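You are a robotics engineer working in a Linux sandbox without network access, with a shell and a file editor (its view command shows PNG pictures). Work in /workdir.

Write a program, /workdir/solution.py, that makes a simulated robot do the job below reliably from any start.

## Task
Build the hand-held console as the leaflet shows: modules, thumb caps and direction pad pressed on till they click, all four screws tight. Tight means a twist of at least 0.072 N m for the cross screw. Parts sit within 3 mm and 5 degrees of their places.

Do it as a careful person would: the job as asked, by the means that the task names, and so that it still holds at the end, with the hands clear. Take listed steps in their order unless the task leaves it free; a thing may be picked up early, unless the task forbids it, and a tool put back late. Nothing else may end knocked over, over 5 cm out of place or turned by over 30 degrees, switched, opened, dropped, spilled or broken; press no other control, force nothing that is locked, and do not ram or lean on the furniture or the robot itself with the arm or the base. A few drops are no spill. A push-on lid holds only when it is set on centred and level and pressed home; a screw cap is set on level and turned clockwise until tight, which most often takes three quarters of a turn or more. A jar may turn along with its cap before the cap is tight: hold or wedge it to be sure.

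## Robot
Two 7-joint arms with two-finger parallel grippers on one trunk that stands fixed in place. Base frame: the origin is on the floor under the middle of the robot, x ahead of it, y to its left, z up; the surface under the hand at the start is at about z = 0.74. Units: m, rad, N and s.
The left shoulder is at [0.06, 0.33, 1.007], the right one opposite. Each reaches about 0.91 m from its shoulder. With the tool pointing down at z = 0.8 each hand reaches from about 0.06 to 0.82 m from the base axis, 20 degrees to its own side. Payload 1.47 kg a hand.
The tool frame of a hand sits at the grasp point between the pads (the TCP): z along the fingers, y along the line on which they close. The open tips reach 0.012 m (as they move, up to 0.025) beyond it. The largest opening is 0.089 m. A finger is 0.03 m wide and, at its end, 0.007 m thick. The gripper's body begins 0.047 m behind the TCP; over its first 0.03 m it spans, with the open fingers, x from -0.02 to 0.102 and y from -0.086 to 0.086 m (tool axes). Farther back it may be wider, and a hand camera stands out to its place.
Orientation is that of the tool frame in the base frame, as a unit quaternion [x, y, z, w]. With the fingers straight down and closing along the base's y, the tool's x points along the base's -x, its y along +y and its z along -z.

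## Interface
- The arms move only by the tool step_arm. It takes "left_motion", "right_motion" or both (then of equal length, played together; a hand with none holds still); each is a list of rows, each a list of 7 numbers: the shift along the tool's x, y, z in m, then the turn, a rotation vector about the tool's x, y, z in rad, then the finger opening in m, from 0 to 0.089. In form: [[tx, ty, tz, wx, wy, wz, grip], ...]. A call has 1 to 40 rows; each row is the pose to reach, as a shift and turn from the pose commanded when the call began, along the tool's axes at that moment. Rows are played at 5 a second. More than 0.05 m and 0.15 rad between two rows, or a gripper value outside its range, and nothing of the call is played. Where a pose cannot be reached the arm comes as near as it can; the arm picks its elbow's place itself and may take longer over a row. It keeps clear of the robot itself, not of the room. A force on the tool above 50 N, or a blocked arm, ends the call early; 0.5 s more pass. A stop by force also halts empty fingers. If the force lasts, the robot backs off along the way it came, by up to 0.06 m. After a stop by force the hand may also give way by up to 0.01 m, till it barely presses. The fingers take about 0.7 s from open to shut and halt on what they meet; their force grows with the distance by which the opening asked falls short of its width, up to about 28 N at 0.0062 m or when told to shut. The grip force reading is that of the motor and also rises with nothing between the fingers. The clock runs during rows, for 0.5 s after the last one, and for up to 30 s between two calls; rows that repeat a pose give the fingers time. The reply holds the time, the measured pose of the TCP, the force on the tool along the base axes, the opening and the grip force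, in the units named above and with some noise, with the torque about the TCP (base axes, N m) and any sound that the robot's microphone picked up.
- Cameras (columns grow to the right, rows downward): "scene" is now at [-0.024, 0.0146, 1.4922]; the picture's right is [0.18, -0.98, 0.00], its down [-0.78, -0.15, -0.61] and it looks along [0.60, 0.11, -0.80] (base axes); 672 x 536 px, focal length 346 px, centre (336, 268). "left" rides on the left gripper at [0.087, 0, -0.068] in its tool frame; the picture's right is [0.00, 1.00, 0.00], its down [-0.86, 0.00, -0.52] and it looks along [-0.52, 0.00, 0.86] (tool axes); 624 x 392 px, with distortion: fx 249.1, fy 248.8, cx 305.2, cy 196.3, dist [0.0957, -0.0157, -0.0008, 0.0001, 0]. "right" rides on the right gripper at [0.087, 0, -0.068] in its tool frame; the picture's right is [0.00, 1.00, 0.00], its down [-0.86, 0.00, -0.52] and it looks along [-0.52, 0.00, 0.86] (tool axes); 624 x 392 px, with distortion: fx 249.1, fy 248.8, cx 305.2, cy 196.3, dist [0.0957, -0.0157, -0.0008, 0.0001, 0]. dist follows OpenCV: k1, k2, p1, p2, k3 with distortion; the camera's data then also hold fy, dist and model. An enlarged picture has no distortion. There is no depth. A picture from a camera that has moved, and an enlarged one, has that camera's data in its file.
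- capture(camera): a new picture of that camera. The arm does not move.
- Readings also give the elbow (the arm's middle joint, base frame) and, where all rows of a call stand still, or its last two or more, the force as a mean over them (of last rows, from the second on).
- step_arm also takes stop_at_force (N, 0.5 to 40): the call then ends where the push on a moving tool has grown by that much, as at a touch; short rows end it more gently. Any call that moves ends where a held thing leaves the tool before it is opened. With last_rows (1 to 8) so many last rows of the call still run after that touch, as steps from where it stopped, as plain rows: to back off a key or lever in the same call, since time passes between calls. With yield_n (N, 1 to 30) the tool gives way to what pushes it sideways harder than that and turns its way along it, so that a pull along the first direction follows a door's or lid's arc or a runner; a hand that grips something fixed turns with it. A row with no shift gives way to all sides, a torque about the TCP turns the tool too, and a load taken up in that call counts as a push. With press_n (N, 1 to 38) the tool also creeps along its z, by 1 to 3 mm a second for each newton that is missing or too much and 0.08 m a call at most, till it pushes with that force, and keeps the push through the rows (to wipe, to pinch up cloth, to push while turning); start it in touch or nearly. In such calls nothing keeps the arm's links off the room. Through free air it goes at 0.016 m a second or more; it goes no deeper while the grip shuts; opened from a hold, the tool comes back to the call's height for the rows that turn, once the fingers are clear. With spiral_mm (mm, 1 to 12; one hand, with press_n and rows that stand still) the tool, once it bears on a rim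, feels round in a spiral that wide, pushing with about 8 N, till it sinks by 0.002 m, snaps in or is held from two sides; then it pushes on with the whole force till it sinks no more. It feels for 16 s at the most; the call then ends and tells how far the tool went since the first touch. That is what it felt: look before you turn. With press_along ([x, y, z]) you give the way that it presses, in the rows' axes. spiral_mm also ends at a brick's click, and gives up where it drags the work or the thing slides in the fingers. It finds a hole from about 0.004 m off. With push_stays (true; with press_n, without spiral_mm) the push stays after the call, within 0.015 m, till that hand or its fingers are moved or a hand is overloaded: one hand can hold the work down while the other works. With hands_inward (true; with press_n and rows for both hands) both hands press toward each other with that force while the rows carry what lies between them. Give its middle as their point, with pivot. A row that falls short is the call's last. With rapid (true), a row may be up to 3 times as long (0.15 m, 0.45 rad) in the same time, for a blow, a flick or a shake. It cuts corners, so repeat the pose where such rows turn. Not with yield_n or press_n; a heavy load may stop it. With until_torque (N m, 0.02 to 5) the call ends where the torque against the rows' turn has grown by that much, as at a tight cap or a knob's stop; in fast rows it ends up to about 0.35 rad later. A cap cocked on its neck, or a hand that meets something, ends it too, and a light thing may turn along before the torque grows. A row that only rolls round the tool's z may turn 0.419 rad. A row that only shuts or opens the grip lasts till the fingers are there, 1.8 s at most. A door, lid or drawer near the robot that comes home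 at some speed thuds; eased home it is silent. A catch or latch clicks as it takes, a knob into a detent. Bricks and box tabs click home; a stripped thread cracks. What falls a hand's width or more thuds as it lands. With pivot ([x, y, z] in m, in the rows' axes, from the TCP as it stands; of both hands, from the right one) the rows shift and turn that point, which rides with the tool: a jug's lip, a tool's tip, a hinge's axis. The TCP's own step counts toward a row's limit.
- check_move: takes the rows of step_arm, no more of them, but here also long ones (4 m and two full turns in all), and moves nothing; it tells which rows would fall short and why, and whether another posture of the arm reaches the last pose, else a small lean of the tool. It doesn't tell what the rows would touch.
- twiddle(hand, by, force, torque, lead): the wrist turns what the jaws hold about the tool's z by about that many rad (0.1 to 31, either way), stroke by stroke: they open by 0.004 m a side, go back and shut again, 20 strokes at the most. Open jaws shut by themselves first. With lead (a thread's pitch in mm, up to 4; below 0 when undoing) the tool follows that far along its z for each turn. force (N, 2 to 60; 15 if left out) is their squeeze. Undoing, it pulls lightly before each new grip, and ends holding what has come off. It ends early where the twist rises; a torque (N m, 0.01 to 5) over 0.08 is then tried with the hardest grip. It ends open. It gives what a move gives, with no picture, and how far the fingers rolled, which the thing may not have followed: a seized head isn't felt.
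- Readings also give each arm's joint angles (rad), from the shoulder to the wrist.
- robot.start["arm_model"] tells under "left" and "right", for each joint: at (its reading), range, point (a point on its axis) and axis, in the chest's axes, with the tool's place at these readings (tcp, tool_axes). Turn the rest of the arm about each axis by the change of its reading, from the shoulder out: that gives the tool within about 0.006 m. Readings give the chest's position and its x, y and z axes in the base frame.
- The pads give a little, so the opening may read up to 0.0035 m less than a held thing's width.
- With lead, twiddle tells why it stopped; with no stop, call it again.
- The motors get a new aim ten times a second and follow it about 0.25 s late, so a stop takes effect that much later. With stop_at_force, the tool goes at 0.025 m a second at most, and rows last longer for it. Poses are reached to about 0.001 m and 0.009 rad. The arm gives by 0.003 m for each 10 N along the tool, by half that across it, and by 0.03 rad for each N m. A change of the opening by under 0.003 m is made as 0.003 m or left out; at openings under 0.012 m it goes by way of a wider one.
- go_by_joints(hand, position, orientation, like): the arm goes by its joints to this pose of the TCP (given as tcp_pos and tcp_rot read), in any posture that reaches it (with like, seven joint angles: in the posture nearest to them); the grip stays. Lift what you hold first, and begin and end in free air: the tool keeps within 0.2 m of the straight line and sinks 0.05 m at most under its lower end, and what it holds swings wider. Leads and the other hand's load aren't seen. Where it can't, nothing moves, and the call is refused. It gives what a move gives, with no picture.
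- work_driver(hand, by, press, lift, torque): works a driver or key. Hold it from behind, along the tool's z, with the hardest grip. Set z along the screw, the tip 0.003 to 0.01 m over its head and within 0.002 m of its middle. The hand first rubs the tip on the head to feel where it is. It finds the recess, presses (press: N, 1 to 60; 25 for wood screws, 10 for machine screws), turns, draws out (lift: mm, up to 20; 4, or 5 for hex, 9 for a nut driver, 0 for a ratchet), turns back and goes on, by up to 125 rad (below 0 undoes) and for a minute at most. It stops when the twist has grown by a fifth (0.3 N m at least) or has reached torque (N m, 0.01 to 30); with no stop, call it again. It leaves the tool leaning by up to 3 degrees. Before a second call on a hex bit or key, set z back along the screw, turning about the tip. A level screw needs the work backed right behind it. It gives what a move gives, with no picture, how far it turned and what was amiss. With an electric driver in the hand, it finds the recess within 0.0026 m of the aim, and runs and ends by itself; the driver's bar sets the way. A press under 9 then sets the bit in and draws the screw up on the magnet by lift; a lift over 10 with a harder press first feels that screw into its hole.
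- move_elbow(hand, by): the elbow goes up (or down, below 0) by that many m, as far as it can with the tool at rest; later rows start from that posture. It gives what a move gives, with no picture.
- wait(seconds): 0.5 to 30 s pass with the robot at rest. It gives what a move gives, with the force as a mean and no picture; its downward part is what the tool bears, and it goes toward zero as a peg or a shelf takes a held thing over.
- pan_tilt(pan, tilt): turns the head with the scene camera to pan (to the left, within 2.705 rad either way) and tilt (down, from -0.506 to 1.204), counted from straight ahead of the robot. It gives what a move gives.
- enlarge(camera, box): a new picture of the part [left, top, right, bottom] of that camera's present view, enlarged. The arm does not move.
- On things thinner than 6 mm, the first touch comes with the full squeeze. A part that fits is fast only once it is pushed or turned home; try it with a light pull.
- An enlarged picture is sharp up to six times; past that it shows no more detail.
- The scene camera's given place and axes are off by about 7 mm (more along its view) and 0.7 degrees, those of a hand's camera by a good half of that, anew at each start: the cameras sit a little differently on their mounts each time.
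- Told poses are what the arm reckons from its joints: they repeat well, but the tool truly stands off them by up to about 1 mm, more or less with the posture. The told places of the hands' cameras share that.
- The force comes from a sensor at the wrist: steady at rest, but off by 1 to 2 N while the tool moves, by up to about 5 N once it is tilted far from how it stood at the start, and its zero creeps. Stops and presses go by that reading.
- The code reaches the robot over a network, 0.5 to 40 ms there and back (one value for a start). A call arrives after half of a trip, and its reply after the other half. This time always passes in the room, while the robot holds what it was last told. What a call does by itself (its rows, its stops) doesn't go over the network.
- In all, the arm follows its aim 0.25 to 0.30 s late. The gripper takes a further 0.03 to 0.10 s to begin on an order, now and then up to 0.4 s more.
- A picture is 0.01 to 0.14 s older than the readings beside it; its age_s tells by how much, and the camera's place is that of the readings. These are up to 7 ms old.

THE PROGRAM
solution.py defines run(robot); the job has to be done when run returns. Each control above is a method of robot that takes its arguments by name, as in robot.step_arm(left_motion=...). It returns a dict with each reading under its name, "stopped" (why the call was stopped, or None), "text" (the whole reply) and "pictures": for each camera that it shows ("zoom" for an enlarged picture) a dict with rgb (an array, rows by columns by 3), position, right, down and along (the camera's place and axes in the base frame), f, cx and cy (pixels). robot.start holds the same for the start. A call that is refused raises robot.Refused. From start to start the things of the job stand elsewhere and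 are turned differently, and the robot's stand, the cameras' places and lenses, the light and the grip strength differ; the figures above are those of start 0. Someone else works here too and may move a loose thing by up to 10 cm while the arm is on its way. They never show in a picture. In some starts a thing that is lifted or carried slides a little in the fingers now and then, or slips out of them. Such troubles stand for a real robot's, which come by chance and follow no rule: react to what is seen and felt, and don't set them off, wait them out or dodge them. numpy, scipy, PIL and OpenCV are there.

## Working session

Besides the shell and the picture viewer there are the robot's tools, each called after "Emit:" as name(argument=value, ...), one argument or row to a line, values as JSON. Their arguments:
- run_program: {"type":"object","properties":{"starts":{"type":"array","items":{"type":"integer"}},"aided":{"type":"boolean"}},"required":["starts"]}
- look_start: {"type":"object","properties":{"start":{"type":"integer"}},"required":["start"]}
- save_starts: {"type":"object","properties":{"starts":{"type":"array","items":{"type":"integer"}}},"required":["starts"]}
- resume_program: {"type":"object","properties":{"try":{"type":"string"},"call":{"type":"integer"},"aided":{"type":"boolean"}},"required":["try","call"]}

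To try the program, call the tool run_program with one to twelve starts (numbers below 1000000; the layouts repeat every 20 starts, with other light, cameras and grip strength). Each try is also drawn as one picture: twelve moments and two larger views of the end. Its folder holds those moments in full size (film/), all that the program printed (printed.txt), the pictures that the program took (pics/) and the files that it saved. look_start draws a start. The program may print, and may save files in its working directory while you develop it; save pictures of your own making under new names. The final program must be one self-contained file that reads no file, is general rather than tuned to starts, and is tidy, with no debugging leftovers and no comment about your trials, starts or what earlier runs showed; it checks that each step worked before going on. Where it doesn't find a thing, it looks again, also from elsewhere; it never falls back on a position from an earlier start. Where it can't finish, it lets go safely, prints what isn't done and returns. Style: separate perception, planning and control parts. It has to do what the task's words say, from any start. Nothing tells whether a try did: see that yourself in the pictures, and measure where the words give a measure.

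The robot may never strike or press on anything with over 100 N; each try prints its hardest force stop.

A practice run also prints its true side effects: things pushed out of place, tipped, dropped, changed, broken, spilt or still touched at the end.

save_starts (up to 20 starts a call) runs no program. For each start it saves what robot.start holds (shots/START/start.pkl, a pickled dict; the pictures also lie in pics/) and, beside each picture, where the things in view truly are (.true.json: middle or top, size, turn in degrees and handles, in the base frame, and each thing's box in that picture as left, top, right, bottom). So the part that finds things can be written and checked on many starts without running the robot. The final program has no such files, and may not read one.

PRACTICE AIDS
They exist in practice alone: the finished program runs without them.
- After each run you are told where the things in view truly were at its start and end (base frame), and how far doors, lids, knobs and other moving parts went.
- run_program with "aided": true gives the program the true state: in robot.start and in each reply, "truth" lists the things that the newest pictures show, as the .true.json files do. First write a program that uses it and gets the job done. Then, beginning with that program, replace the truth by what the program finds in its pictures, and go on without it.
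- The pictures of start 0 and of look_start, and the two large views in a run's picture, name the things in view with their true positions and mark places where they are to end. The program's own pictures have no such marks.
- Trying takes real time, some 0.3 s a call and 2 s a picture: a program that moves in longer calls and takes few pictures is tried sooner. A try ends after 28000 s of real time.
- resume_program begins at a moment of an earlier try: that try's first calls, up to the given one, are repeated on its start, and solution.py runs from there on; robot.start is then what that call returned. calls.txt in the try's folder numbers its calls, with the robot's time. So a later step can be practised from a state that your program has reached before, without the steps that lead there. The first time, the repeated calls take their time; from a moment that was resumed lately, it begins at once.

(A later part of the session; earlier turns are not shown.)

```bash
cd /workdir && sed -n 1,420p src/g_job.py
```

```text
# ======================================================================== the job: looking

class Lookout:
    """Moves the cameras to where they are needed, and keeps what they have shown."""

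    def __init__(self, robot, hands, room, console, planner):
        self.robot, self.hands, self.room, self.console, self.planner = robot, hands, room, console, planner
        self.head = Camera(robot, "scene", robot.start["pictures"]["scene"])
        self.survey, self.once_free = None, 0.0
        self.taken, self.refuted, self.landmarks, self.last_seen = [], [], [], {}

    def use(self, hand):
        for other in self.hands:
            if other is not hand:
                other.park()
        return hand

    def glance(self, pan=0.1):
        """The bench as the head camera shows it now."""
        self.robot.pan_tilt(pan=pan, tilt=0.88)
        mount = head_mount(self.landmarks)
        camera = View(self.robot.capture(camera="scene")["pictures"]["scene"], mount).camera
        area = np.array([(x, y, BENCH) for x in (0.2, 0.94) for y in (-0.5, 0.7)])
        return Survey([View(picture, mount) for picture in self.head.pictures(camera, area, 0.7 * MM, 8)], BENCH)

    def note_taken(self, shape, pose):
        self.taken.append((shape, pose))
        self.once_free = np.maximum(self.once_free, self.survey.room(without=self.taken))

    def look_over_bench(self, pan=0.1):
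        for hand in self.hands:
            hand.park()
        self.survey, self.taken = self.glance(pan), []
        self.room.survey, foot = self.survey, self.survey.leaflet()
        if foot is not None:
            self.room.foot, self.room.half_width = shift(-0.004 if len(self.landmarks) > 3 else -0.009) @ foot, 0.225

    def candidates(self, shape):
        survey = self.survey
        points = survey.plan.points
        allowed = (points[..., 0] < 0.9) & (points[..., 1] < 0.6) & (points[..., 1] > -0.47)
        allowed &= ~survey.covered_by(LEAFLET, shift(0.02) @ self.room.foot, 0.012)
        for hand in self.hands:
            sight = np.cross(hand.arm.shoulder - survey.plan.eye, unit(points - survey.plan.eye))
            allowed &= np.linalg.norm(sight, axis=2) > SHOULDER_RADIUS
        if self.console.pose is not None and shape is not BACK:
            allowed &= ~survey.covered_by(BACK, self.console.pose, 0)
        for place in [place for kind, place in self.taken if kind is shape]:
            allowed &= ~survey.covered_by(shape, place, 8 * MM)
        rated = [(rating * 0.4 ** sum(kind is shape and apart(pose, place) < 0.015 for kind, place in self.refuted), pose)
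                 for rating, pose in survey.candidates(shape, allowed)]
        return [pose for _, pose in sorted(rated, key=lambda entry: -entry[0])]

    def as_surveyed(self, shape, pose):
        """Where the head camera shows a part that a hand's camera has found at this pose."""
        return track(shape, flat(*pose[:2, 3], BENCH, yaw_of(pose)), self.survey.views, 0.03).pose

    def hover_over(self, point, distance):
        """Brings a hand's camera over the point. Returns the hand, or None where none gets there."""
        way = self.planner.viewpoint(point, distance, self.hands)
        if np.isinf(way.cost):
            return None
        hand = self.use(way.hand)
        hand.rise()
        if hand.load is None:
            hand.opening = WIDE_OPEN
        hand.travel(way.goal)
        if hand.load is None and hand.width < WIDE_OPEN - 0.005:
            hand.set_fingers(WIDE_OPEN)
        return hand

    def inspect(self, shape, guess, doubt):
        """Looks closely for the part, lying as it was laid out, near a guessed pose. Returns None where it is not there."""
        guess = flat(*guess[:2, 3], BENCH, yaw_of(guess))
        hand = self.hover_over(guess[:3, 3], max(0.19, 1.9 * (shape.radius + doubt)))
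        if hand is None:
            return None
        step = float(np.clip(shape.radius / 60, 0.35 * MM, 1.5 * MM))
        wide = hand.photograph(square_round(guess, shape.radius + doubt), step / 2, 2)
        rests = shape.rests if hand.calibrated else np.linspace(-0.008, 0.008, 4)
        rated = recognise(shape, wide, guess[:2, 3] - doubt, guess[:2, 3] + doubt, hand.bench + rests, step)
        poses = [result.pose for rating, result in rated if rating > 0.3 and not self.console.beneath(result.pose)]
        if not poses:
            return None
        rating, result = best_turn(shape, poses[0], hand.photograph(bounds(shape, poses[0], 0.004), most=3), wide, step)
        return Found(shape, result.pose, Clutter(wide, shape, result.pose, hand.bench)) if rating > 0.55 else None

    def look_round(self, shape, point, doubt):
        """Looks from three sides for a part that may lie any way up near the point. Returns rated fits and pictures."""
        area = square_round(shift(*point), shape.radius + doubt + 0.004)
        hand = self.hover_over(point, max(0.19, 1.9 * (shape.radius + doubt)))
        if hand is None:
            return [], []
        tool, looks = hand.pose, [hand.photograph(area, most=2)]
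        for side in (-1, 1):
            asides = [shift(x, side * y) for x, y in ((-0.03, 0.055), (0.03, 0.055), (0, 0.03), (side * 0.04, 0), (0, 0))]
            hand.travel(self.planner.first_within_reach(hand, [tool @ aside for aside in asides]))
            looks.append(hand.photograph(area, most=2))
        layers = [(hand.bench, 0.045)]
        if shape is SCREW and doubt > 0.02:
            layers = [(hand.bench, 2 * MM)] + [(hand.bench + PLATE - 5 * MM, 6 * MM)] * self.console.beneath(shift(*point), doubt)
        return recognise_tumbled(shape, looks, point[:2] - doubt, point[:2] + doubt, layers, self.console.admits,
                                 self.console.blockers()), looks[0]

    def inspect_fallen(self, shape, place, doubt):
        """Looks closely for a part that has fallen about there. Returns None where it is not there."""
        body = SCREW if shape is LYING_SCREW else shape
        point = np.r_[place[:2, 3], BENCH + (0.025 if self.console.beneath(place, 0.02) else 0.008)]
        rated, wide = self.look_round(body, point, doubt)
        points = []
        for point in [apply(result.pose, body.middle) for rating, result in rated if rating > 0.35]:
            if len(points) < 2 and all(np.linalg.norm(point - other) > body.radius for other in points):
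                points.append(point)
        for point in points:
            rated, views = self.look_round(body, point, 0.4 * body.radius)
            if rated and rated[0][0] > 0.55:
                pose = rated[0][1].pose
                if isinstance(shape, Lying):
                    pose = spun(pose @ body.own, -UP) @ inverse(shape.own)
                if tilt_of(pose) < (0.2 if shape is LYING_SCREW else TILTED):
                    pose = levelled(pose)
                return Found(shape, pose, None if self.console.beneath(pose) else Clutter(wide + views, shape, pose, BENCH))
        return None

    def sight_shell(self, shell, guess):
        """Looks closely for the console by the shell on its top. Tells whether it is about there."""
        hand = self.hover_over(guess[:3, 3], 0.26)
        if hand is None:
            return False
        views = hand.photograph(bounds(shell, guess, 0.025), 0.3 * MM, 3)
        result = track(shell, guess, views, 0.025, self.console.blockers(but=shell))
        if result.quality > 0.55:
            self.console.correct(shell, result.pose)
        return result.quality > 0.55

    def find_console(self):
        """Looks for the console at its last place, and else from afar round that. A fallen part may hide it."""
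        shell = self.console.top_shell()
        before = levelled(self.console.pose_of(shell))
        if not self.sight_shell(shell, before):
            self.look_over_bench()
            guesses = search(shell, self.survey.views, before[:2, 3] - 0.13, before[:2, 3] + 0.13, before[2, 3], 2.5 * MM,
                             yaw_of(before) + np.arange(-1.5, 1.5, 0.02), 2)
            any(self.sight_shell(shell, guess) for _, guess in guesses)

    def places_behind_console(self):
        """Places along the strip of bench that the console hides from the head camera."""
        if not self.console.fitted:
            return []
        rim = [(x, y, 0) for x in (-0.13, -0.065, 0, 0.065, 0.13) for y in (-0.08, 0.08)]
        rim += [(x, y, 0) for x in (-0.145, 0.145) for y in (-0.03, 0.03)]
        sight = unit((self.console.pose[:3, 3] - self.survey.plan.eye) * [1, 1, 0])
        return [shift(*point) for point in apply(self.console.pose, rim)
                if self.console.beneath(shift(*point - 0.05 * sight), 0.012)]

    def find_behind_console(self, shape):
        return next(filter(None, (self.inspect(shape, place, 0.04) for place in self.places_behind_console())), None)

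    def find_fallen(self, shape):
        """Looks for a part that may lie any way up: at what is new on the bench, in the console and behind it."""
        room, unseen = self.once_free * self.survey.plan.valid, self.places_behind_console()
        if self.console.fitted:
            for shell in (BACK, self.console.top_shell()):
                room *= ~self.survey.covered_by(shell, self.console.pose_of(shell), 3 * MM)
            unseen = [self.console.pose @ shift(x) for x in (0, -0.078, 0.078)] + unseen
        if shape in self.last_seen:
            unseen.sort(key=lambda place: apart(place, self.last_seen[shape]))
        places = [(place, 0.018) for place in self.survey.newcomers(shape, room)[:4]] + [(place, 0.05) for place in unseen]
        return next(filter(None, (self.inspect_fallen(shape, *place) for place in places)), None)

    def find_on_bench(self, shape):
        """Looks over the bench, with the head turned several ways, until a close look confirms the part."""
        for pan in (-0.15, 0.35, 0.1):
            for guess in self.candidates(shape)[:3]:
                found = self.inspect(shape, guess, 0.045 if shape is BACK else 0.028)
                if found is not None:
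                    view = self.survey.views[0]
                    if shape.radius > 0.012:
                        self.landmarks.append((view.told, apply(inverse(view.camera), guess[:3, 3]), found.pose[:3, 3]))
                    return found
                self.refuted.append((shape, guess))
            self.look_over_bench(pan)
        return None

    def find(self, shape):
        """Finds a loose part, wherever it is and however it lies."""
        def at_last_place(look, doubt):
            return lambda _: None if place is None else look(shape, place, doubt)

        def afresh(_):
            if place is not None or (shape is LYING_SCREW and any(kind is not shape for kind, _ in self.taken)):
                self.look_over_bench()
        place = self.last_seen.get(shape)
        if place is None or self.console.leaves_be(shape, place):
            searches = [at_last_place(self.inspect, 0.03), afresh, self.find_on_bench, self.find_behind_console,
                        at_last_place(self.inspect_fallen, 0.045), self.find_fallen]
        else:
            searches = [at_last_place(self.inspect_fallen, 0.045), afresh, self.find_fallen, self.find_on_bench]
        found = next(filter(None, (look_for(shape) for look_for in searches)), None)
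        if found is None:
            raise Setback(f"no {shape.name} is to be seen")
        self.last_seen.pop(shape, None)
        return found

    def calibrate(self, hand, pose):
        """Finds how the hand's camera sits, by looking at the back shell from many sides. Returns the shell's pose."""
        self.use(hand).set_fingers(WIDE_OPEN)
        poses = self.planner.calibration_poses(hand, pose)
        if len(poses) < 3:
            raise Setback("the back shell cannot be seen from enough sides")
        sightings = []
        for tool in poses:
            try:
                hand.travel(tool)
            except Setback:
                continue
            views = hand.photograph(bounds(BACK, pose, 0.008), 0.2 * MM, 3)
            doubt = 0.014 if len(sightings) < 3 else 0.005
            result = track(BACK, pose, views, doubt, rises=np.arange(0.001 - doubt, doubt, 0.004))
            result = fit(BACK, result.pose, views, [0.005] * 3 + [0.02] * 3, np.array([1.5, 1, 0.6, 0.4]) * MM)
            if result.quality > 0.7:
                sightings.append((views[0].told, hand.mount, result))
                hand.mount, pose, misses = camera_mount(sightings)
        if len(sightings) < min(5, len(poses)) or np.median(misses) > 1.2 * MM:
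            hand.mount = np.eye(4)
            raise Setback("the looks at the back shell do not agree")
        hand.bench, hand.calibrated = pose[2, 3], True
        return pose

    def sight_loose(self, hand, shape, pose):
        """Measures a part that lies within a few millimetres of the pose. Returns its pose and the pictures."""
        views = hand.photograph(bounds(shape, pose, 0.008), most=2)
        blockers = self.console.blockers()
        if tilt_of(pose) > TILTED:
            result = settle_fit(shape, pose, views, min(0.003, shape.radius / 7), 0.06, blockers)
        else:
            result = track(shape, levelled(pose), views, 0.006, blockers)
        if result.quality < 0.5:
            raise Setback(f"the {shape.name} is no longer where it was")
        return result.pose, views

    def sight_again(self, hand, shape, pose, earlier):
        """Sharpens a part's pose by a second look from another place."""
        views = hand.photograph(bounds(shape, pose, 0.003), most=2)
        blockers = self.console.blockers()
        pose = settle_fit(shape, pose, earlier + views, 1 * MM, 0.02, blockers).pose
        if settle_fit(shape, pose, views, 0.6 * MM, blockers=blockers).quality < 0.4:
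            raise Setback(f"the {shape.name} is no longer where it was")
        return pose

    def sight_load(self, hand, sure=True):
        """Measures how the part sits between the fingers. Unless it has to be `sure`, a poor look is let pass."""
        load = hand.load
        views = hand.photograph(bounds(load.shape, hand.pose @ load.hold, 0.005), most=3)
        result = held_fit(load.shape, load.hold, hand.pose, views)
        if result.quality >= 0.45:
            load.hold = inverse(hand.pose) @ result.pose
        elif sure:
            raise Setback(f"the {load.shape.name} does not sit in the fingers as it should")

    def sight_offered(self, hand, giver, driver, from_behind):
        """Measures where the screwdriver is that the other hand holds out at about this pose."""
        views = hand.photograph(bounds(LYING_DRIVER, driver @ inverse(LYING_DRIVER.own), 0.005), most=3)
        for view in views:
            view.covers.append((gripper_solids(giver.width), giver.pose))
        if from_behind:
            result = blade_fit(driver, views, 6 * MM, swinging=False)
        else:
            result = fit(DRIVER, driver, views, [0.003] * 3 + [0.005, 0.005, 1e-4], np.geomspace(5 * MM, 0.6 * MM, 6))
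        if result.quality < 0.45:
            raise Setback("the screwdriver is not where the other hand holds it out")
        return result.pose

    def photograph_seat(self, hand, step):
        seat = self.console.pose @ step.seat
        reach = max(0.05, step.shape.radius + 0.015)
        points = bounds(step.guide, self.console.pose_of(step.guide), 0.003)
        views = hand.photograph(seat[:3, 3] + np.clip(points - seat[:3, 3], -reach, reach), most=3)
        if hand.load is not None:
            for view in views:
                view.covers.append((hand.load.shape.solids, hand.pose @ hand.load.hold))
        return views

    def sight_console(self, guide, views, doubt):
        """Corrects the console's pose by one of its parts."""
        before, blockers = self.console.pose_of(guide), self.console.blockers(but=guide)
        if doubt > 1.5 * MM:
            result = track(guide, levelled(before), views, doubt, blockers)
        else:
            result = settle_fit(guide, before, views, doubt, 0.004, blockers)
        if result.quality < 0.45:
            raise Setback("the console is no longer where it was")
        self.console.correct(guide, result.pose)

    def sight_seated(self, hand, step):
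        """Looks from two places whether the part is in its seat. Returns its pose, or else None."""
        console, body = self.console, step.shape.body
        tool, views = hand.pose, []
        hand.opening = WIDE_OPEN
        for backs in ((0,), (0.07, 0.04, 0.02, -0.03)):
            hand.travel(self.planner.first_within_reach(hand, [shift(z=0.015) @ tool @ shift(-back) for back in backs]))
            views += hand.photograph(bounds(body, console.pose @ step.seat, 0.03), most=2)
        if body is not FRONT:
            blockers = console.blockers(but=step.guide) + [(body.solids, console.pose @ step.seat)]
            guide = track(step.guide, levelled(console.pose_of(step.guide)), views, 0.008, blockers)
            if guide.quality < 0.45:
                return None
            console.correct(step.guide, guide.pose)
        result = seated_fit(body, console.pose @ step.seat, views, console.blockers(), step.slack)
        miss = untwist(inverse(console.pose @ step.seat) @ result.pose)
        print("seated", body.name, miss * 1e3, round(result.quality, 2))
        level = miss[2] < step.slack + 1 * MM and np.linalg.norm(miss[3:5]) < (0.2 if body is SCREW else 0.04 if step.snug else 0.07)
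        return result.pose if result.quality > 0.5 and level and np.linalg.norm(miss[:2]) < 2.8 * MM else None

    def recheck_seat(self, step):
        """Looks whether a part that was last seen near its seat has ended in it. Returns the hand that looked, and the pose."""
        seat, place = self.console.pose @ step.seat, self.last_seen.get(step.shape)
        if place is None or apart(place, seat) > 0.04:
            return None, None
        hand = self.hover_over(seat[:3, 3], max(0.17, 1.7 * step.shape.radius))
        return hand, None if hand is None else self.sight_seated(hand, step)

    def sight_blade(self, hand, doubt=6 * MM):
        """Measures how the screwdriver that is held from behind sits in the hand."""
        own = hand.load.hold @ LYING_DRIVER.own
        views = hand.photograph(square_round(hand.pose @ own @ shift(z=DRIVER_TIP), 0.025), 0.1 * MM)
        result = blade_fit(hand.pose @ own, views, doubt, swinging=True)
        if result.quality < 0.5:
            raise Setback("the screwdriver does not sit in the fingers as it should")
        hand.load.hold = inverse(hand.pose) @ result.pose @ inverse(LYING_DRIVER.own)


# ======================================================================== the job: handling

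class Handler:
    """Takes things up, lays them down and passes the screwdriver from hand to hand."""

    def __init__(self, planner, lookout):
        self.planner, self.lookout = planner, lookout

    def pick(self, shape, way):
        """Takes the part, after a last look from the side of the fingers and from just above it."""
        hand, grip, lookout = way.hand, way.grip, self.lookout
        lookout.last_seen[shape] = way.start
        lookout.use(hand).rise()
        hand.opening = grip.opening
        reach = apply(way.start @ grip.tool, finger_points(grip.opening))[:, 2].min()
        lift = shift(z=max(0.0, apply(way.start, shape.walls)[:, 2].max() - reach) + 0.012)
        hand.travel(self.planner.first_within_reach(
            hand, [lift @ way.start @ grip.tool @ shift(-back, 0, -0.02) for back in (0.05, 0.025, 0)]))
        if abs(hand.width - grip.opening) > 3 * MM:
            hand.set_fingers(grip.opening)
        pose, views = lookout.sight_loose(hand, shape, way.start)
        hand.travel(lift @ pose @ grip.tool)
        pose = lookout.sight_again(hand, shape, pose, views)
        grasp = pose @ grip.tool
        self.planner.failed_grasps.append(grasp)
        hand.settle(grasp @ shift(z=-lift[2, 3] / abs(grasp[2, 2])), tolerance=0.4 * MM)
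        touches = not hand.glide(shift(z=1.5 * MM * grip.bearing) @ grasp, 1.5 * MM, stop_at_force=3.5)
        if hand.pose[2, 3] - grasp[2, 3] > grip.leeway and touches:
            raise Setback(f"the fingers met something beside the {shape.name}")
        if shape is LYING_SCREW and not isinstance(grip, OddGrip) and (touches or hand.feel_down(4 * MM)):
            pose, touches = shift(z=hand.lowest_point() - pose[2, 3]) @ pose, True
        if grip.bearing:
            hand.feel_down(3.5 * MM, 1.5, 0.4 * MM)
            pose = shift(z=hand.lowest_point() - grip.tips - pose[2, 3]) @ pose
        elif touches:
            hand.lift(1 * MM)
        else:
            hand.settle(grasp, tolerance=0.7 * MM)
        hand.close_on(grip.width)
        if not -grip.shortfall < hand.width - grip.width < 2.5 * MM:
            raise Setback(f"the fingers did not close on the {shape.name}")
        hold, width = inverse(hand.pose) @ pose, hand.width
        hold[1, 3] = inverse(grip.tool)[1, 3]
        if not hand.lift(0.006, 2 * MM, stop_at_force=8):
            raise Setback(f"the {shape.name} does not come away")
        self.planner.failed_grasps.pop()
        hand.load = Load(shape, hold, width, grip, pose)
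        lookout.note_taken(shape, pose)
        hand.check_load()
        hand.rise()

    def put_down(self, hand, pose):
        """Sets the held part on the bench."""
        load = hand.load
        pose = flat(*pose[:2, 3], hand.bench, yaw_of(pose)) @ load.grip.rest
        self.lookout.use(hand).travel(hand.raised(pose @ inverse(load.hold)))
        self.lookout.sight_load(hand, sure=False)
        hand.travel(shift(z=0.02) @ pose @ inverse(load.hold))
        hand.feel_down(0.028, pace=1 * MM)
        self.lookout.last_seen[load.shape] = hand.pose @ load.hold
        hand.let_go(load.grip.opening)
        hand.withdraw()

    def relay(self, shape, way):
        self.pick(shape, way)
        self.put_down(way.hand, way.goal)

    def lay_aside(self, hand):
        """Lays the held part where the bench was bare before and still is, as far as the arm lets that be seen."""
        survey = self.lookout.glance()
        survey.bare &= self.lookout.survey.bare
        self.put_down(hand, self.planner.aside(hand, survey))

    def pass_over(self, giver, taker, driver, tool, width):
        """Passes the screwdriver, which the giver holds at the pose `driver`, to a hand that takes it at `tool`."""
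        taker.opening = width + 0.028
        taker.travel(driver @ tool @ shift(z=-0.1))
        taker.set_fingers(taker.opening)
        try:
            for back in (0.1, 0.06):
                taker.glide(driver @ tool @ shift(z=-back), 0.01)
                driver = self.lookout.sight_offered(taker, giver, driver, from_behind=tool is FROM_BEHIND)
            if not taker.glide(driver @ tool, 0.005, stop_at_force=4):
                raise Setback("the hand met something as it reached for the screwdriver")
            taker.set_fingers(0)
            if abs(taker.width - width) > 4 * MM:
                raise Setback("the fingers did not close on the screwdriver")
```

```bash
cd /workdir && sed -n 420,810p src/g_job.py
```

```text
                raise Setback("the fingers did not close on the screwdriver")
        except Setback:
            taker.let_go(width + 0.028)
            taker.back_off(0.09, 0.01)
            raise
        hold = inverse(taker.pose) @ driver @ inverse(LYING_DRIVER.own)
        load = Load(LYING_DRIVER, hold, taker.width, giver.load.grip, giver.load.source)
        giver.let_go(giver.width + 0.025)
        giver.back_off(0.08, 0.01)
        taker.load = load
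        giver.park()


class Fitter:
    """Brings parts to their seats in the console."""

    NUDGES = [(0, 0), (0, 0), (0.9, 0), (-0.9, 0), (0, 0.7), (0, -0.7)]
    MOST_RELAYS = 4

    def __init__(self, console, planner, lookout, handler):
        self.console, self.planner, self.lookout, self.handler = console, planner, lookout, handler
        self.snaps_before = {}

    def snaps(self):
        return sum(hand.snaps for hand in self.planner.hands)

    def clicked(self, step):
        return bool(step.forces) and self.snaps() > self.snaps_before[step]

    def fetch(self, step):
        """Takes up the step's part so that it can be fitted, by way of a place on the bench if need be."""
        for last in [False] * self.MOST_RELAYS + [True]:
            found = self.lookout.find(step.shape)
            way = self.planner.to_seat(step, found)
            if way.cost > 4 and not last:
                self.lookout.look_over_bench()
                relay = self.planner.to_relay(step, found, self.lookout.survey)
                if relay.cost + 1 < way.cost:
                    self.handler.relay(step.shape, relay)
                    continue
            if np.isinf(way.cost):
                self.lookout.refuted.append((step.shape, found.pose))
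                raise Setback(f"no hand can bring the {step.shape.name} to its place")
            self.handler.pick(step.shape, way)
            return way

    def offer(self, hand, step, seat):
        """Brings the held part close over its seat, measuring both on the way. Returns the tool's pose at the seat."""
        def target():
            return self.console.pose @ seat @ inverse(hand.load.hold)
        lookout = self.lookout
        asides = {FRONT: [(0, 0.1), (0, -0.1), (0, 0.06), (0, -0.06)],
                  LYING_SCREW: [(-0.025, 0, -0.09), (-0.015, 0, -0.06), (0, 0, -0.03)]
                  }.get(step.shape, [(-0.06, 0), (-0.04, 0), (-0.02, 0)])
        hand.travel(self.planner.first_within_reach(
            hand, [shift(z=step.entry + 0.03) @ target() @ shift(*aside) for aside in asides + [(0, 0)]]))
        lookout.sight_load(hand)
        views = lookout.photograph_seat(hand, step)
        lookout.sight_console(step.guide, views, 0.006)
        width, planned = hand.load.grip.width, self.console.pose @ seat @ hand.load.grip.tool
        if self.planner.cramp(target(), width) > max(1.8, self.planner.cramp(planned, width) + 1):
            raise Setback(f"the {step.shape.name} has slid in the fingers")
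        hand.travel(shift(z=step.entry + (0.008 if step.shape is LYING_SCREW else 0.005)) @ target())
        lookout.sight_load(hand)
        lookout.sight_console(step.guide, views + lookout.photograph_seat(hand, step), 0.8 * MM)
        if step.shape is LYING_SCREW:
            self.gauge_screw(hand, step)
        return target()

    def gauge_screw(self, hand, step):
        """Touches the front shell with the held screw. That tells how far from the camera it is, which pictures do not."""
        inward = -unit(self.console.pose[:3, :2] @ step.seat[:2, 3])
        hand.glide(shift(*7 * MM * inward) @ hand.aim)
        hand.rest()
        if not hand.feel_down(0.013, 1.5, 0.5 * MM):
            raise Setback("the screw does not meet the front shell")
        hand.rest()
        tip = apply(hand.load.hold @ LYING_SCREW.own, (0, 0, SCREW_TIP))
        sight = tip - CAMERA[:3, 3]
        error = apply(inverse(self.console.pose) @ hand.pose, tip)[2] - PLATE
        print("gauge", error * 1e3)
        hand.load.hold = shift(*-sight * error / (hand.pose[2, :3] @ sight)) @ hand.load.hold
        hand.lift(0.004)
        self.lookout.sight_load(hand)

    def lower(self, hand, step, target):
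        """Lowers the held part until it rests, and pushes one that has to click. Tells whether it went in."""
        def short():
            return hand.pose[2, 3] - target[2, 3]
        free, is_screw = hand.rest(), step.shape is LYING_SCREW
        leading = apply(LYING_SCREW.own, [(0, 0, SCREW_TIP)]) if is_screw else corners_of(step.shape)[::2] * 0.7
        hand.settle(shift(z=step.entry + 0.0025) @ target, apply(hand.load.hold, leading))
        for attempt in range(3):
            before = short()
            if step.snug and attempt:
                hand.feel_in()
            else:
                hand.feel_down(before + (-0.003 if step.shape is FRONT else 0.0015), *((1.5, 0.4 * MM) if is_screw else ()))
                if step.snug:
                    hand.press(step.forces[:1])
            hand.rest()
            print("short by", round(1e3 * short(), 2))
            if self.clicked(step):
                return True
            if short() < step.slack or (before - short() < 0.4 * MM and attempt >= step.snug):
                break
        if short() >= (step.entry - 1 * MM if step.snug else step.slack) and not hand.tug(free):
            return False
        return not step.forces or hand.press(step.forces) or not step.snug

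    def press_home(self, hand, step, pose):
        """Presses on the part's top with the shut fingers. Tells whether that ends at the height it should."""
        yaw = yaw_of(pose) + wrap(yaw_of(hand.pose) - yaw_of(pose), np.pi) if step.snug else yaw_of(hand.pose)
        tool = flat(*apply(pose, step.crown), yaw) @ DOWN @ shift(z=-finger_reach(0))
        hand.set_fingers(0)
        hand.travel(shift(z=0.012) @ tool)
        hand.feel_down(0.02, pace=1 * MM)
        hand.press((10, 18) if self.clicked(step) else (10, 18, 26, 34))
        miss = hand.lowest_point() - apply(self.console.pose @ step.seat, step.crown)[2]
        print("crown", miss * 1e3)
        hand.withdraw()
        return abs(miss) < 2 * MM

    def bring(self, step):
        """Fetches the part and leaves it in its seat. Returns the hand and the part's pose."""
        way = self.fetch(step)
        hand, seat = way.hand, inverse(self.console.pose) @ way.goal
        self.snaps_before[step] = self.snaps()
        across = (seat @ way.grip.tool)[:3, 1]
        nudges = [shift(*(x * np.cross(UP, across) + y * across) * MM) for x, y in self.NUDGES]
        if not any(self.lower(hand, step, self.offer(hand, step, nudge @ seat)) for nudge in nudges):
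            hand.arm.barred.append(hand.pose)
            raise Setback(f"the {step.shape.name} does not go into its place")
        pose = self.lookout.last_seen[step.shape] = hand.pose @ hand.load.hold
        hand.let_go(way.grip.width + RELEASE)
        hand.withdraw()
        return hand, pose

    def install(self, step):
        """Fits the step's part. One that an earlier try has left in its seat stays there, unless it would not click."""
        hand, pose = self.lookout.recheck_seat(step) if step in self.snaps_before else (None, None)
        fast = hand is not None and self.clicked(step)
        if pose is None:
            hand, pose = (hand, self.console.pose @ step.seat) if fast else self.bring(step)
        if step.forces and not self.clicked(step):
            self.press_home(hand, step, pose)
            if not self.clicked(step):
                del self.snaps_before[step]
                raise Setback(f"the {step.shape.name} does not click home")
        sits = self.lookout.sight_seated(hand, step) is not None
        if not sits and not (step.forces and self.press_home(hand, step, self.console.pose @ step.seat)):
            if fast:
                del self.snaps_before[step]
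            raise Setback(f"the {step.shape.name} does not sit in its place")
        self.console.fitted.append((step.shape.body, step.seat))
        self.lookout.last_seen.pop(step.shape)


class Fastener:
    """Works with the screwdriver. One hand takes it by the neck, the other takes it over from behind and drives."""

    def __init__(self, hands, console, planner, lookout, handler):
        self.hands, self.console, self.planner, self.lookout, self.handler = hands, console, planner, lookout, handler
        self.home = self.beside = self.driving = None
        self.begun = set()

    def holder(self):
        return next((hand for hand in self.hands if hand.load is not None and hand.load.shape is LYING_DRIVER), None)

    def pick_up(self, hands, home):
        """Takes the screwdriver from the bench with one of the hands, so that it can be laid at its `home`."""
        planner, grips = self.planner, LOOSE_GRIPS[LYING_DRIVER]
        for last in (False, True):
            found = self.lookout.find(LYING_DRIVER)
            self.home = found.pose if self.home is None else self.home
            way = planner.choose(found, [(0, self.home if home else levelled(found.pose))], grips, planner.bench_cost, hands)
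            if np.isfinite(way.cost) or last:
                break
            self.lookout.look_over_bench()
            way = planner.choose(found, planner.bench_goals(LYING_DRIVER, found.pose, self.lookout.survey), grips,
                                 planner.bench_cost)
            if np.isinf(way.cost):
                break
            self.handler.relay(LYING_DRIVER, way)
        if np.isinf(way.cost):
            raise Setback("no hand reaches the screwdriver")
        self.handler.pick(LYING_DRIVER, way)
        way.hand.set_fingers(0)

    def take_from_behind(self):
        """Returns the hand that drives, with the screwdriver in it."""
        if self.holder() is None:
            self.driving = self.planner.driving_hand()
            self.pick_up([hand for hand in self.hands if hand is not self.driving], home=False)
        giver = self.holder()
        if giver is not self.driving:
            self.lookout.use(giver)
            self.lookout.sight_load(giver)
            self.beside = inverse(spun(giver.load.hold @ LYING_DRIVER.own, UP))
            giver.travel(self.planner.meeting(giver, self.driving, self.beside) @ self.beside)
            self.lookout.sight_load(giver)
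            driver = spun(giver.pose @ giver.load.hold @ LYING_DRIVER.own, giver.pose[:3, 2])
            self.handler.pass_over(giver, self.driving, driver, FROM_BEHIND, HANDLE_WIDTH)
        return self.lookout.use(self.driving)

    def hover(self, hand, step, x, y, height):
        """Brings the tip over a point of the console, measuring both on the way."""
        def target(rise):
            point = apply(self.console.pose, (x, y, height + rise))
            way = self.planner.upright(hand, point, tip_of(hand.load))
            if np.isinf(way.cost):
                raise Setback("the screwdriver does not reach the screw")
            return way.goal
        for rise, doubt, play in ((0.014, 0.008, 6 * MM), (0.002, 0.003, 0)):
            hand.travel(target(rise))
            self.lookout.sight_console(FRONT, self.lookout.photograph_seat(hand, step), doubt)
            self.lookout.sight_blade(hand, play)
        hand.settle(target(0), [tip_of(hand.load)], 0.5 * MM)

    def feel_plate(self, hand, step):
        """Touches the front shell beside the screw. Returns the height of the tip at the touch."""
        self.hover(hand, step, step.seat[0, 3] * 0.87, step.seat[1, 3], PLATE + 0.009)
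        hand.rest()
        if not hand.feel_down(0.02, 2):
            raise Setback("the screwdriver's tip does not meet the front shell")
        touch = apply(hand.pose, tip_of(hand.load))
        error = apply(inverse(self.console.pose), touch)[2] - PLATE
        hand.load.hold = shift(z=error) @ hand.load.hold
        hand.lift(0.017)
        return touch[2] - error

    def tighten(self, step):
        """Drives a screw until it bears the proof torque. The tip in a seated screw is level with the shell's face."""
        def height():
            return apply(hand.pose, tip_of(hand.load))[2] - plate
        hand = self.take_from_behind()
        plate = self.feel_plate(hand, step)
        self.hover(hand, step, *step.seat[:2, 3], PLATE + 0.014)
        hand.rest()
        on_head = hand.feel_down(height() + 1.5 * MM, 2)
        print("head at", round(height() * 1e3, 1))
        beside = height() < 2.5 * MM and step not in self.begun
        hand.lift(0.006)
        if not on_head:
            raise Undone(step)
        if beside:
            raise Setback("the screwdriver's tip misses the screw")
        self.begun.add(step)
        tight = hand.drive(tip_of(hand.load), plate)
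        seated = height() < 2.6 * MM
        print("driven", tight, round(height() * 1e3, 1), tip_of(hand.load) * 1e3)
        hand.roll(tip_of(hand.load), -0.1, back=3 * MM)
        hand.lift(0.025)
        if not (tight and seated):
            raise Setback("the screw is not driven home")

    def put_back(self):
        if self.holder() is None:
            self.pick_up(self.hands, home=True)
        elif self.holder() is self.driving and self.beside is not None:
            giver, taker = self.driving, next(hand for hand in self.hands if hand is not self.driving)
            self.lookout.use(giver).travel(self.planner.meeting(taker, giver, self.beside) @ FROM_BEHIND)
            self.lookout.sight_blade(giver)
            driver = spun(giver.pose @ giver.load.hold @ LYING_DRIVER.own, giver.pose[:3, 0])
            self.handler.pass_over(giver, taker, driver, self.beside, giver.load.grip.width + 1 * MM)
            own = taker.load.hold @ LYING_DRIVER.own
            wanted = inverse(taker.load.grip.tool) @ LYING_DRIVER.own
            taker.load.hold = spun(own, wanted[:3, 0]) @ inverse(LYING_DRIVER.own)
        self.beside = None
        self.handler.put_down(self.holder(), self.home)
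        found = self.lookout.find(LYING_DRIVER)
        if apart(found.pose, self.home) > 0.025 or abs(wrap(yaw_of(found.pose) - yaw_of(self.home))) > 0.3:
            raise Setback("the screwdriver does not lie in its place")


# ======================================================================== the job: the order of work

class Workshop:
    """Builds the console step by step, and takes stock and tries again after a setback."""

    TRIES = 5

    def __init__(self, robot):
        self.robot = robot
        room = Room()
        self.hands = [Hand(robot, side, room) for side in ("left", "right")]
        self.console = Console()
        self.planner = Planner(self.hands, room, self.console)
        self.lookout = Lookout(robot, self.hands, room, self.console, self.planner)
        self.handler = Handler(self.planner, self.lookout)
        self.fitter = Fitter(self.console, self.planner, self.lookout, self.handler)
        self.fastener = Fastener(self.hands, self.console, self.planner, self.lookout, self.handler)

    def set_up(self):
        """Learns how the cameras sit, and lays the back shell where both hands can work on it."""
        lookout, (left, right) = self.lookout, self.hands
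        self.console.pose, self.console.fitted = None, []
        if lookout.survey is None:
            lookout.look_over_bench()
        found = lookout.find(BACK)
        if not left.calibrated:
            found.pose = lookout.calibrate(left, found.pose)
        seen_at = lookout.as_surveyed(BACK, found.pose)
        spot = work_spot(lookout.survey, seen_at, [hand.arm.shoulder for hand in self.hands])
        if not np.allclose(spot, levelled(seen_at)):
            spot = flat(*(spot[:3, 3] + found.pose[:3, 3] - seen_at[:3, 3]),
                        yaw_of(found.pose) + wrap(yaw_of(spot) - yaw_of(seen_at)))
            way = self.planner.choose(found, [(0, spot)], LOOSE_GRIPS[BACK], self.planner.bench_cost, [left])
            if np.isfinite(way.cost):
                self.handler.relay(BACK, way)
                found = lookout.find(BACK)
        self.console.pose = lookout.calibrate(right, found.pose)
        self.console.fitted = [(BACK, np.eye(4))]
        lookout.look_over_bench()

    def fitting(self, steps):
        return [(f"fit the {step.shape.name}", self.fitter.install, [step]) for step in steps]

    def driver_back(self):
        return "put the screwdriver back", self.fastener.put_back, []

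    def tasks(self):
        """What is to be done, in the leaflet's order: each a name, an action and its arguments."""
        return ([("lay out the back shell", self.set_up, [])] + self.fitting(INNER_STEPS + SCREW_STEPS)
                + [("tighten a screw", self.fastener.tighten, [step]) for step in SCREW_STEPS]
                + [self.driver_back()] + self.fitting(OUTER_STEPS))

    def clear_hands(self):
        """Opens fingers that hold nothing to be kept, and lifts both hands."""
        for hand in self.hands:
            if not hand.parked:
                if hand.load is None:
                    hand.set_fingers(max(hand.opening, hand.width + 8 * MM))
                    hand.withdraw()
                hand.rise()

    def take_stock(self):
        """Lays a held part aside, and makes sure where the console stands."""
        self.clear_hands()
        for hand in self.hands:
            if hand.load is not None and hand.load.shape is not LYING_DRIVER:
                self.handler.lay_aside(hand)
        if self.console.pose is not None:
            self.lookout.find_console()

    def persist(self, action, arguments):
        """Tells whether the action succeeded within a few tries."""
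        for hand in self.hands:
            hand.arm.barred.clear()
        for attempt in range(self.TRIES):
            try:
                if attempt:
                    self.take_stock()
                action(*arguments)
                return True
            except (Setback, self.robot.Refused) as trouble:
                print(f"setback: {trouble}")
                if isinstance(trouble, Slip):
                    self.lookout.last_seen[trouble.shape] = trouble.pose
        return False

    def work_through(self, tasks):
        """Does the tasks in turn, fitting anew a part that has left its seat. Returns those that are not done."""
        for _ in range(self.TRIES):
            try:
                while tasks and self.persist(*tasks[0][1:]):
                    tasks = tasks[1:]
                break
            except Undone as undone:
                print(f"setback: {undone}")
                self.console.remove(undone.step)
                self.lookout.last_seen[undone.step.shape] = self.console.pose @ undone.step.seat
                tasks = [self.driver_back()] + self.fitting([undone.step]) + tasks
        return tasks

    def stand_down(self):
        """Lays down whatever is still held and takes the hands clear."""
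        if self.fastener.holder() is not None:
            self.persist(self.fastener.put_back, [])
        if any(hand.load is not None for hand in self.hands):
            self.persist(self.take_stock, [])
        self.persist(self.clear_hands, [])
        for hand in self.hands:
            self.persist(hand.park, [])


def run(robot):
    shop = Workshop(robot)
    left_over = shop.work_through(shop.tasks())
    shop.stand_down()
    print("Not done: " + "; ".join(name for name, _, _ in left_over) if left_over else "The console is built.")
```

```bash
cd /workdir && cat src/c_vision.py
```

```text
# ======================================================================== perception: pictures and edges

FEWEST_EDGES = 20


def disc(diameter):
    size = max(1, int(diameter)) | 1
    return cv2.getStructuringElement(cv2.MORPH_ELLIPSE, (size, size))


class View:
    """One picture without distortion, with the place of its camera."""

    def __init__(self, picture, mount=None, covers=()):
        axes = Rotation.from_matrix(np.c_[picture["right"], picture["down"], picture["along"]]).as_matrix()
        self.told = frame(axes, picture["position"])
        self.mount = np.eye(4) if mount is None else mount
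        self.focal = float(picture["f"])
        self.centre = np.array([picture["cx"], picture["cy"]]) - 0.5
        self.rgb = np.asarray(picture["rgb"])
        gain = 120.0 / np.clip(np.percentile(self.rgb, 70), 60, 200)
        self.image = cv2.GaussianBlur(np.sqrt(self.rgb.astype(np.float32) * np.float32(255 * gain)), (0, 0), 0.9)
        self.covers = list(covers)
        change = np.linalg.norm(self.image[:, 2:] - self.image[:, :-2], axis=2) / 2
        self.grain = float(np.percentile(change, 30))

    @property
    def camera(self):
        return self.told @ self.mount

    @property
    def eye(self):
        return self.camera[:3, 3]

    def project(self, points):
        local = apply(inverse(self.camera), points)
        depth = np.maximum(local[..., 2], 1e-3)
        return local[..., :2] / depth[..., None] * self.focal + self.centre, depth

    def on_plane(self, pixels, height):
        pixels = np.asarray(pixels, float)
        rays = np.concatenate([(pixels - self.centre) / self.focal, np.ones_like(pixels[..., :1])], axis=-1)
        rays = rays @ self.camera[:3, :3].T
        return self.eye + rays * ((height - self.eye[2]) / rays[..., 2:])

    def inside(self, pixels, margin=4):
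        rows, columns = self.image.shape[:2]
        return np.all((pixels >= margin) & (pixels <= [columns - 1 - margin, rows - 1 - margin]), axis=-1)

    def sample(self, pixels, image=None):
        pixels = np.asarray(pixels, np.float32)
        grid = pixels.reshape(pixels.shape[0], -1, 2)
        values = cv2.remap(self.image if image is None else image, grid, None, cv2.INTER_LINEAR,
                           borderMode=cv2.BORDER_REPLICATE)
        return values.reshape(pixels.shape[:-1] + (-1,))

    def masked(self, pixels):
        """Which pixels show the robot's own fingers."""
        if not self.covers:
            return np.zeros(pixels.shape[:-1], bool)
        mask = np.zeros(self.image.shape[:2], np.uint8)
        signs = np.array(list(itertools.product((-1, 1), (-1, 1), (0, 1))))
        for solids, pose in self.covers:
            for x, y, hx, hy, bottom, top, _ in solids:
                corners = [x, y, bottom] + signs * [hx, hy, top - bottom]
                outline = np.clip(self.project(apply(pose, corners))[0], -2e4, 2e4).astype(np.int32)
                cv2.fillConvexPoly(mask, cv2.convexHull(outline), 255)
        return self.sample(pixels, cv2.dilate(mask, np.ones((9, 9), np.uint8)))[..., 0] > 0


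class Plan:
    """The pictures redrawn from above on a level plane: rows run along y, columns along x."""

    def __init__(self, views, low, high, height, step):
        self.low, self.step, self.height, self.eye = np.array(low, float), step, height, views[0].eye
        xs, ys = (np.arange(a, b + step / 2, step) for a, b in zip(low, high))
        self.points = np.stack([*np.meshgrid(xs, ys), np.full((len(ys), len(xs)), height)], axis=-1)
        total = np.zeros(self.points.shape, np.float32)
        weight = np.zeros(self.points.shape[:2], np.float32)
        for view in views:
            pixels, depth = view.project(self.points)
            rows, columns = view.image.shape[:2]
            inward = np.minimum(pixels, [columns - 1, rows - 1] - pixels).min(axis=-1)
            share = np.clip(inward, 0, 40).astype(np.float32)
            if not share.any():
                continue
            spread = 0.45 * step * view.focal / np.median(depth)
            image = cv2.GaussianBlur(view.image, (0, 0), spread) if spread > 0.8 else view.image
            share *= ~view.masked(pixels)
            total += view.sample(pixels, image) * share[..., None]
            weight += share
        self.valid = cv2.erode((weight > 0).astype(np.uint8), np.ones((3, 3), np.uint8)) > 0
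        self.image = total / np.maximum(weight, 1e-6)[..., None]

    def cells(self, points):
        cells = np.round((np.asarray(points)[..., :2] - self.low) / self.step).astype(int)
        return np.clip(cells[..., 1], 0, self.valid.shape[0] - 1), np.clip(cells[..., 0], 0, self.valid.shape[1] - 1)

    def covered_by(self, shape, pose, margin):
        """The cells that a part hides from the camera."""
        mask = np.zeros(self.valid.shape, np.uint8)
        square = np.array(list(itertools.product((-1, 1), (-1, 1))))
        ring = np.array([(np.cos(a), np.sin(a)) for a in np.arange(16) * np.pi / 8])
        for x, y, hx, hy, bottom, top, is_round in shape.solids:
            rim = (ring if is_round else square) * [hx, hy] + [x, y]
            corners = apply(pose, [(*point, z) for point in rim for z in (0, top)])
            corners = self.eye + (corners - self.eye) * ((self.height - self.eye[2]) / (corners[:, 2:] - self.eye[2]))
            cells = np.round((corners[:, :2] - self.low) / self.step).astype(np.int32)
            cv2.fillConvexPoly(mask, cv2.convexHull(cells), 1)
        return cv2.dilate(mask, disc(2 * margin / self.step)) > 0

    def tensor(self):
        gx, gy = (cv2.Sobel(self.image, cv2.CV_32F, *order, scale=0.125) * self.valid[..., None]
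                  for order in ((1, 0), (0, 1)))
        return (gx * gx).sum(axis=2), (gy * gy).sum(axis=2), (gx * gy).sum(axis=2)

    def directions(self):
        """Edge directions as doubled angles, of length 1 at a clear edge and 0 on a plain surface."""
        xx, yy, xy = self.tensor()
        floor = max(2.5, 4 * np.sqrt(np.percentile((xx + yy)[self.valid], 30))) if self.valid.any() else 1.0
        thin = cv2.GaussianBlur(xx + yy, (0, 0), 1.0) * 0.5
        field = np.dstack([xx - yy, 2 * xy]) / (0.5 * (xx + yy) + thin + floor ** 2)[..., None]
        return field[..., 0] + 1j * field[..., 1]


def search(shape, views, low, high, base, step, yaws, count=3):
    """The level poses between two corners at which the shape's edges agree best with the pictures."""
    top = np.flatnonzero(shape.seen == ALWAYS)
    levels = np.round(shape.points[top, 2] / (1.5 * step)).astype(int)
    margin = int(shape.radius / step) + 3
    low, high = np.array(low, float), np.array(high, float)
    fields = {level: Plan(views, low - margin * step, high + margin * step,
                          base + shape.points[top[levels == level], 2].mean(), step).directions()
              for level in set(levels)}
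    rows, columns = np.array(next(iter(fields.values())).shape) - 2 * margin
    fields = {level: np.ascontiguousarray(field.astype(np.complex64)) for level, field in fields.items()}
    weights = shape.weights[top] / shape.weights[top].sum()
    angles = np.arctan2(shape.normals[top, 1], shape.normals[top, 0])
    scores = np.empty((len(yaws), rows, columns), np.float32)
    for score, yaw in zip(scores, yaws):
        cells = np.round(apply(turn_z(yaw), shape.points[top])[:, :2] / step).astype(int) + margin
        total = np.zeros((rows, columns), np.complex64)
        for (i, j), level, factor in zip(cells, levels, weights * np.exp(-2j * (angles + yaw))):
            total += np.complex64(factor) * fields[level][j:j + rows, i:i + columns]
        score[:] = total.real
    found = []
    near = max(2, int(0.25 * shape.size[:2].min() / step))
    for _ in range(count):
        k, j, i = np.unravel_index(np.argmax(scores), scores.shape)
        if scores[k, j, i] <= 0:
            break
        found.append((float(scores[k, j, i]), flat(*(low + step * np.array([i, j])), base, yaws[k])))
        alike = np.abs(wrap(np.array(yaws) - yaws[k], shape.period or 1e-6)) < 0.6
        scores[alike, max(0, j - near):j + near + 1, max(0, i - near):i + near + 1] = -1
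    return found


class Relief:
    """A box of space seen from several places: how well each cell agrees with an edge in each of twelve directions."""

    def __init__(self, looks, low, high, step):
        self.low, self.steps = low, np.array([step, step, 3 * step])
        field = np.array([np.mean([Plan(views, low[:2], high[:2], z, step).directions() for views in looks], axis=0)
                          for z in np.arange(low[2], high[2], 3 * step)])
        self.agreement = [(field * np.exp(-1j * k * np.pi / 6)).real.astype(np.float32) for k in range(12)]

    def scores(self, points, tangents, counts):
        """The mean agreement of the edge points, shifted by each number of cells up to the counts along x, y and z."""
        cells = np.round((points - self.low) / self.steps).astype(int)
        directions = np.round(np.arctan2(tangents[:, 0], -tangents[:, 1]) * 12 / np.pi).astype(int) % 12
        total = np.zeros(counts[::-1], np.float32)
        for (i, j, k), direction in zip(cells.tolist(), directions.tolist()):
            total += self.agreement[direction][k:k + counts[2], j:j + counts[1], i:i + counts[0]]
        return total / len(points)


def attitudes(shape, most_tilt):
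    """The part, with its middle at the origin, tipped in all ways up to the given tilt."""
    for tilt in np.arange(0, most_tilt + 0.01, np.pi / 12):
        count = max(1, round(shape.period * np.sin(tilt) / 0.28))
        for k in range(count):
            yield turn_y(tilt) @ turn_z(shape.period * k / count) @ shift(*-shape.middle)


def seen_from_above(shape, pose, count):
    """A number of the edge points that show from above, their directions, and the weight of all that show."""
    points, tangents, visible = shape.edges(pose, UP)
    visible &= np.abs(tangents[:, 2]) < 0.85
    if len(shape.shields):
        visible &= ~hidden(points, UP, shape.shields, pose)
    weights = np.cumsum(shape.weights * visible)
    chosen = np.searchsorted(weights, (np.arange(count) + 0.5) / count * weights[-1])
    return points[chosen], tangents[chosen], weights[-1]


def search_tumbled(shape, looks, places, floor, height, most_tilt):
    """For each way in which the part may be turned, the pose that agrees best with the pictures; the best first.

    Its middle is over a valid cell of the plan `places`, and it lies up to `height` over the floor.
    """
    step, margin = places.step, 1.1 * shape.radius + 0.5 * shape.size[2]
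    counts = (*places.valid.shape[::-1], int(height / (3 * step)) + 2)
    relief = Relief(looks, np.r_[places.low - margin, floor - 3 * step],
                    np.r_[places.points[-1, -1, :2] + margin, floor + height + 2 * margin + 9 * step], step)
    found = []
    for attitude in attitudes(shape, most_tilt):
        points, tangents, amount = seen_from_above(shape, attitude, 48)
        corner = shift(*places.low, floor - apply(attitude, shape.walls)[:, 2].min())
        for yaw in np.linspace(0, 2 * np.pi, int(np.pi * shape.radius / step), endpoint=False):
            turned = corner @ turn_z(yaw)
            scores = relief.scores(apply(turned, points), tangents @ turned[:3, :3].T, counts) * places.valid
            best = np.unravel_index(np.argmax(scores), scores.shape)
            found.append((scores[best] * amount ** 0.25, shift(*best[::-1] * relief.steps) @ turned @ attitude))
    return [pose for _, pose in sorted(found, key=lambda entry: -entry[0])]


def edge_matches(shape, pose, view, reach, blockers=()):
    """Looks across each visible edge point for the edge in the picture.

    Returns the points, the direction in which a point's shift changes its miss, the misses, the weights
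    (zero where no edge shows) and the weight of all points that ought to show.
    """
    points, tangents, visible = shape.edges(pose, view.eye)
    pixels, depth = view.project(points)
    visible = visible & view.inside(pixels)
    for solids, place in [(shape.shields, pose), *view.covers, *blockers]:
        if visible.any() and len(solids):
            visible[visible] = ~hidden(points[visible], view.eye, solids, place)
    if not visible.any():
        return np.zeros((0, 3)), np.zeros((0, 3)), np.zeros(0), np.zeros(0), 0.0
    points, pixels, depth = points[visible], pixels[visible], depth[visible]
    along = unit(view.project(points + 1e-4 * tangents[visible])[0] - pixels)
    across = np.c_[-along[:, 1], along[:, 0]]
    span = max(2, int(np.ceil(reach * view.focal / np.median(depth))))
    steps = np.arange(-span - 1, span + 2)
    grid = (pixels[:, None, None] + steps[:, None, None] * across[:, None, None]
            + np.array([-2.0, 0.0, 2.0])[:, None] * along[:, None, None])
    strip = view.sample(grid)
    profile = strip.mean(axis=2)
    lengthwise = np.linalg.norm(strip[:, 2:-2, 2] - strip[:, 2:-2, 0], axis=2) / 4
    change = np.linalg.norm(profile[:, 2:] - profile[:, :-2], axis=2) / 2
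    before, peak, after = change[:, :-2], change[:, 1:-1], change[:, 2:]
    floor = max(1.2, 1.8 * view.grain)
    crest = (peak >= before) & (peak >= after) & (lengthwise < 0.45 * peak)
    merit = np.sqrt(peak) * np.exp(-0.8 * (steps[2:-2] / span) ** 2) * crest
    best = np.arange(len(points)), np.argmax(merit, axis=1)
    bend = np.minimum(before[best] - 2 * peak[best] + after[best], -1e-6)
    offset = steps[2:-2][best[1]] + np.clip(0.5 * (before[best] - after[best]) / bend, -0.5, 0.5)
    clear = (merit[best] > 0) * np.clip(peak[best] / floor - 1, 0, 1)
    slope = np.c_[across, -np.sum(across * (pixels - view.centre), axis=1) / view.focal]
    weights = shape.weights[visible]
    return points, slope @ view.camera[:3, :3].T, offset * depth / view.focal, weights * clear, float(weights.sum())


class Fit:
    """A fitted pose, the share and the amount of the expected edges that agree with it, and its covariance."""

    def __init__(self, pose, quality, support, covariance):
        self.pose, self.quality, self.support, self.covariance = pose, quality, support, covariance


def fit(shape, pose, views, spread, reaches, blockers=()):
    """Moves the shape onto its edges. `spread` is the doubt about the pose, along and about its own axes."""
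    start, stiffness = pose, 1 / np.array(spread, float) ** 2
    pixel = min(np.linalg.norm(view.eye - pose[:3, 3]) / view.focal for view in views)
    for reach in reaches:
        found = [edge_matches(shape, pose, view, reach, blockers) for view in views]
        points, slopes, misses, weights = (np.concatenate([f[k] for f in found]) for k in range(4))
        slopes, arms = slopes @ pose[:3, :3], apply(inverse(pose), points)
        jacobian = np.c_[slopes, np.cross(arms, slopes)]
        scale = max(reach / 3, 0.6 * pixel)
        gone, change = untwist(inverse(start) @ pose), np.zeros(6)
        for _ in range(6):
            robust = weights / (1 + ((misses - jacobian @ change) / scale) ** 2) / (2 * scale) ** 2
            normal = (jacobian.T * robust) @ jacobian + np.diag(stiffness)
            change = np.linalg.solve(normal, (jacobian.T * robust) @ misses - stiffness * gone)
        pose = pose @ twist(change)
    tolerance = max(0.3 * MM, 1.0 * pixel)
    found = [edge_matches(shape, pose, view, 1.5 * tolerance, blockers) for view in views]
    agree = sum(float(np.sum(f[3] * (np.abs(f[2]) < tolerance))) for f in found)
    return Fit(pose, agree / max(sum(f[4] for f in found), FEWEST_EDGES), agree, np.linalg.inv(normal))


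def camera_mount(sightings):
    """How a hand's camera truly sits against its told place, from fits of one still part seen from many sides.

    A sighting is the told camera frame, the mount assumed so far and the fit. Returns the mount, the part's
    pose and how far each sighting is left from it.
    """
    told = [sighting[0] for sighting in sightings]
    seen = [inverse(camera @ mount) @ result.pose for camera, mount, result in sightings]
    posture = np.diag([0.3 * MM] * 3 + [0.0015] * 3) ** 2
    weights = [np.linalg.cholesky(np.linalg.inv(result.covariance + posture)).T for _, _, result in sightings]
    start = sightings[0][2].pose

    def gaps(unknown):
        part = start @ twist(unknown[6:])
        return [untwist(inverse(camera @ twist(unknown[:6]) @ local) @ part) for camera, local in zip(told, seen)]

    def misses(unknown):
        scaled = [weight @ gap for weight, gap in zip(weights, gaps(unknown))]
        return np.concatenate([*scaled, unknown[:6] / ([0.005] * 3 + [0.008] * 3)])

    unknown = least_squares(misses, np.zeros(12), x_scale=0.001, loss="soft_l1").x
    return twist(unknown[:6]), start @ twist(unknown[6:]), [np.linalg.norm(gap[:3]) for gap in gaps(unknown)]


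def head_mount(landmarks):
    """How the head camera truly sits. A landmark is its told frame, a point in its own axes and that point's true place."""
    def misses(unknown):
        gaps = [np.cross(unit(seen), apply(inverse(told @ twist(unknown)), place)) / 0.002 for told, seen, place in landmarks]
        return np.concatenate([*(gap / (1 + gap @ gap / 4) ** 0.25 for gap in gaps), unknown / ([0.007] * 3 + [0.01] * 3)])
    return twist(least_squares(misses, np.zeros(6), x_scale=0.001).x)
```

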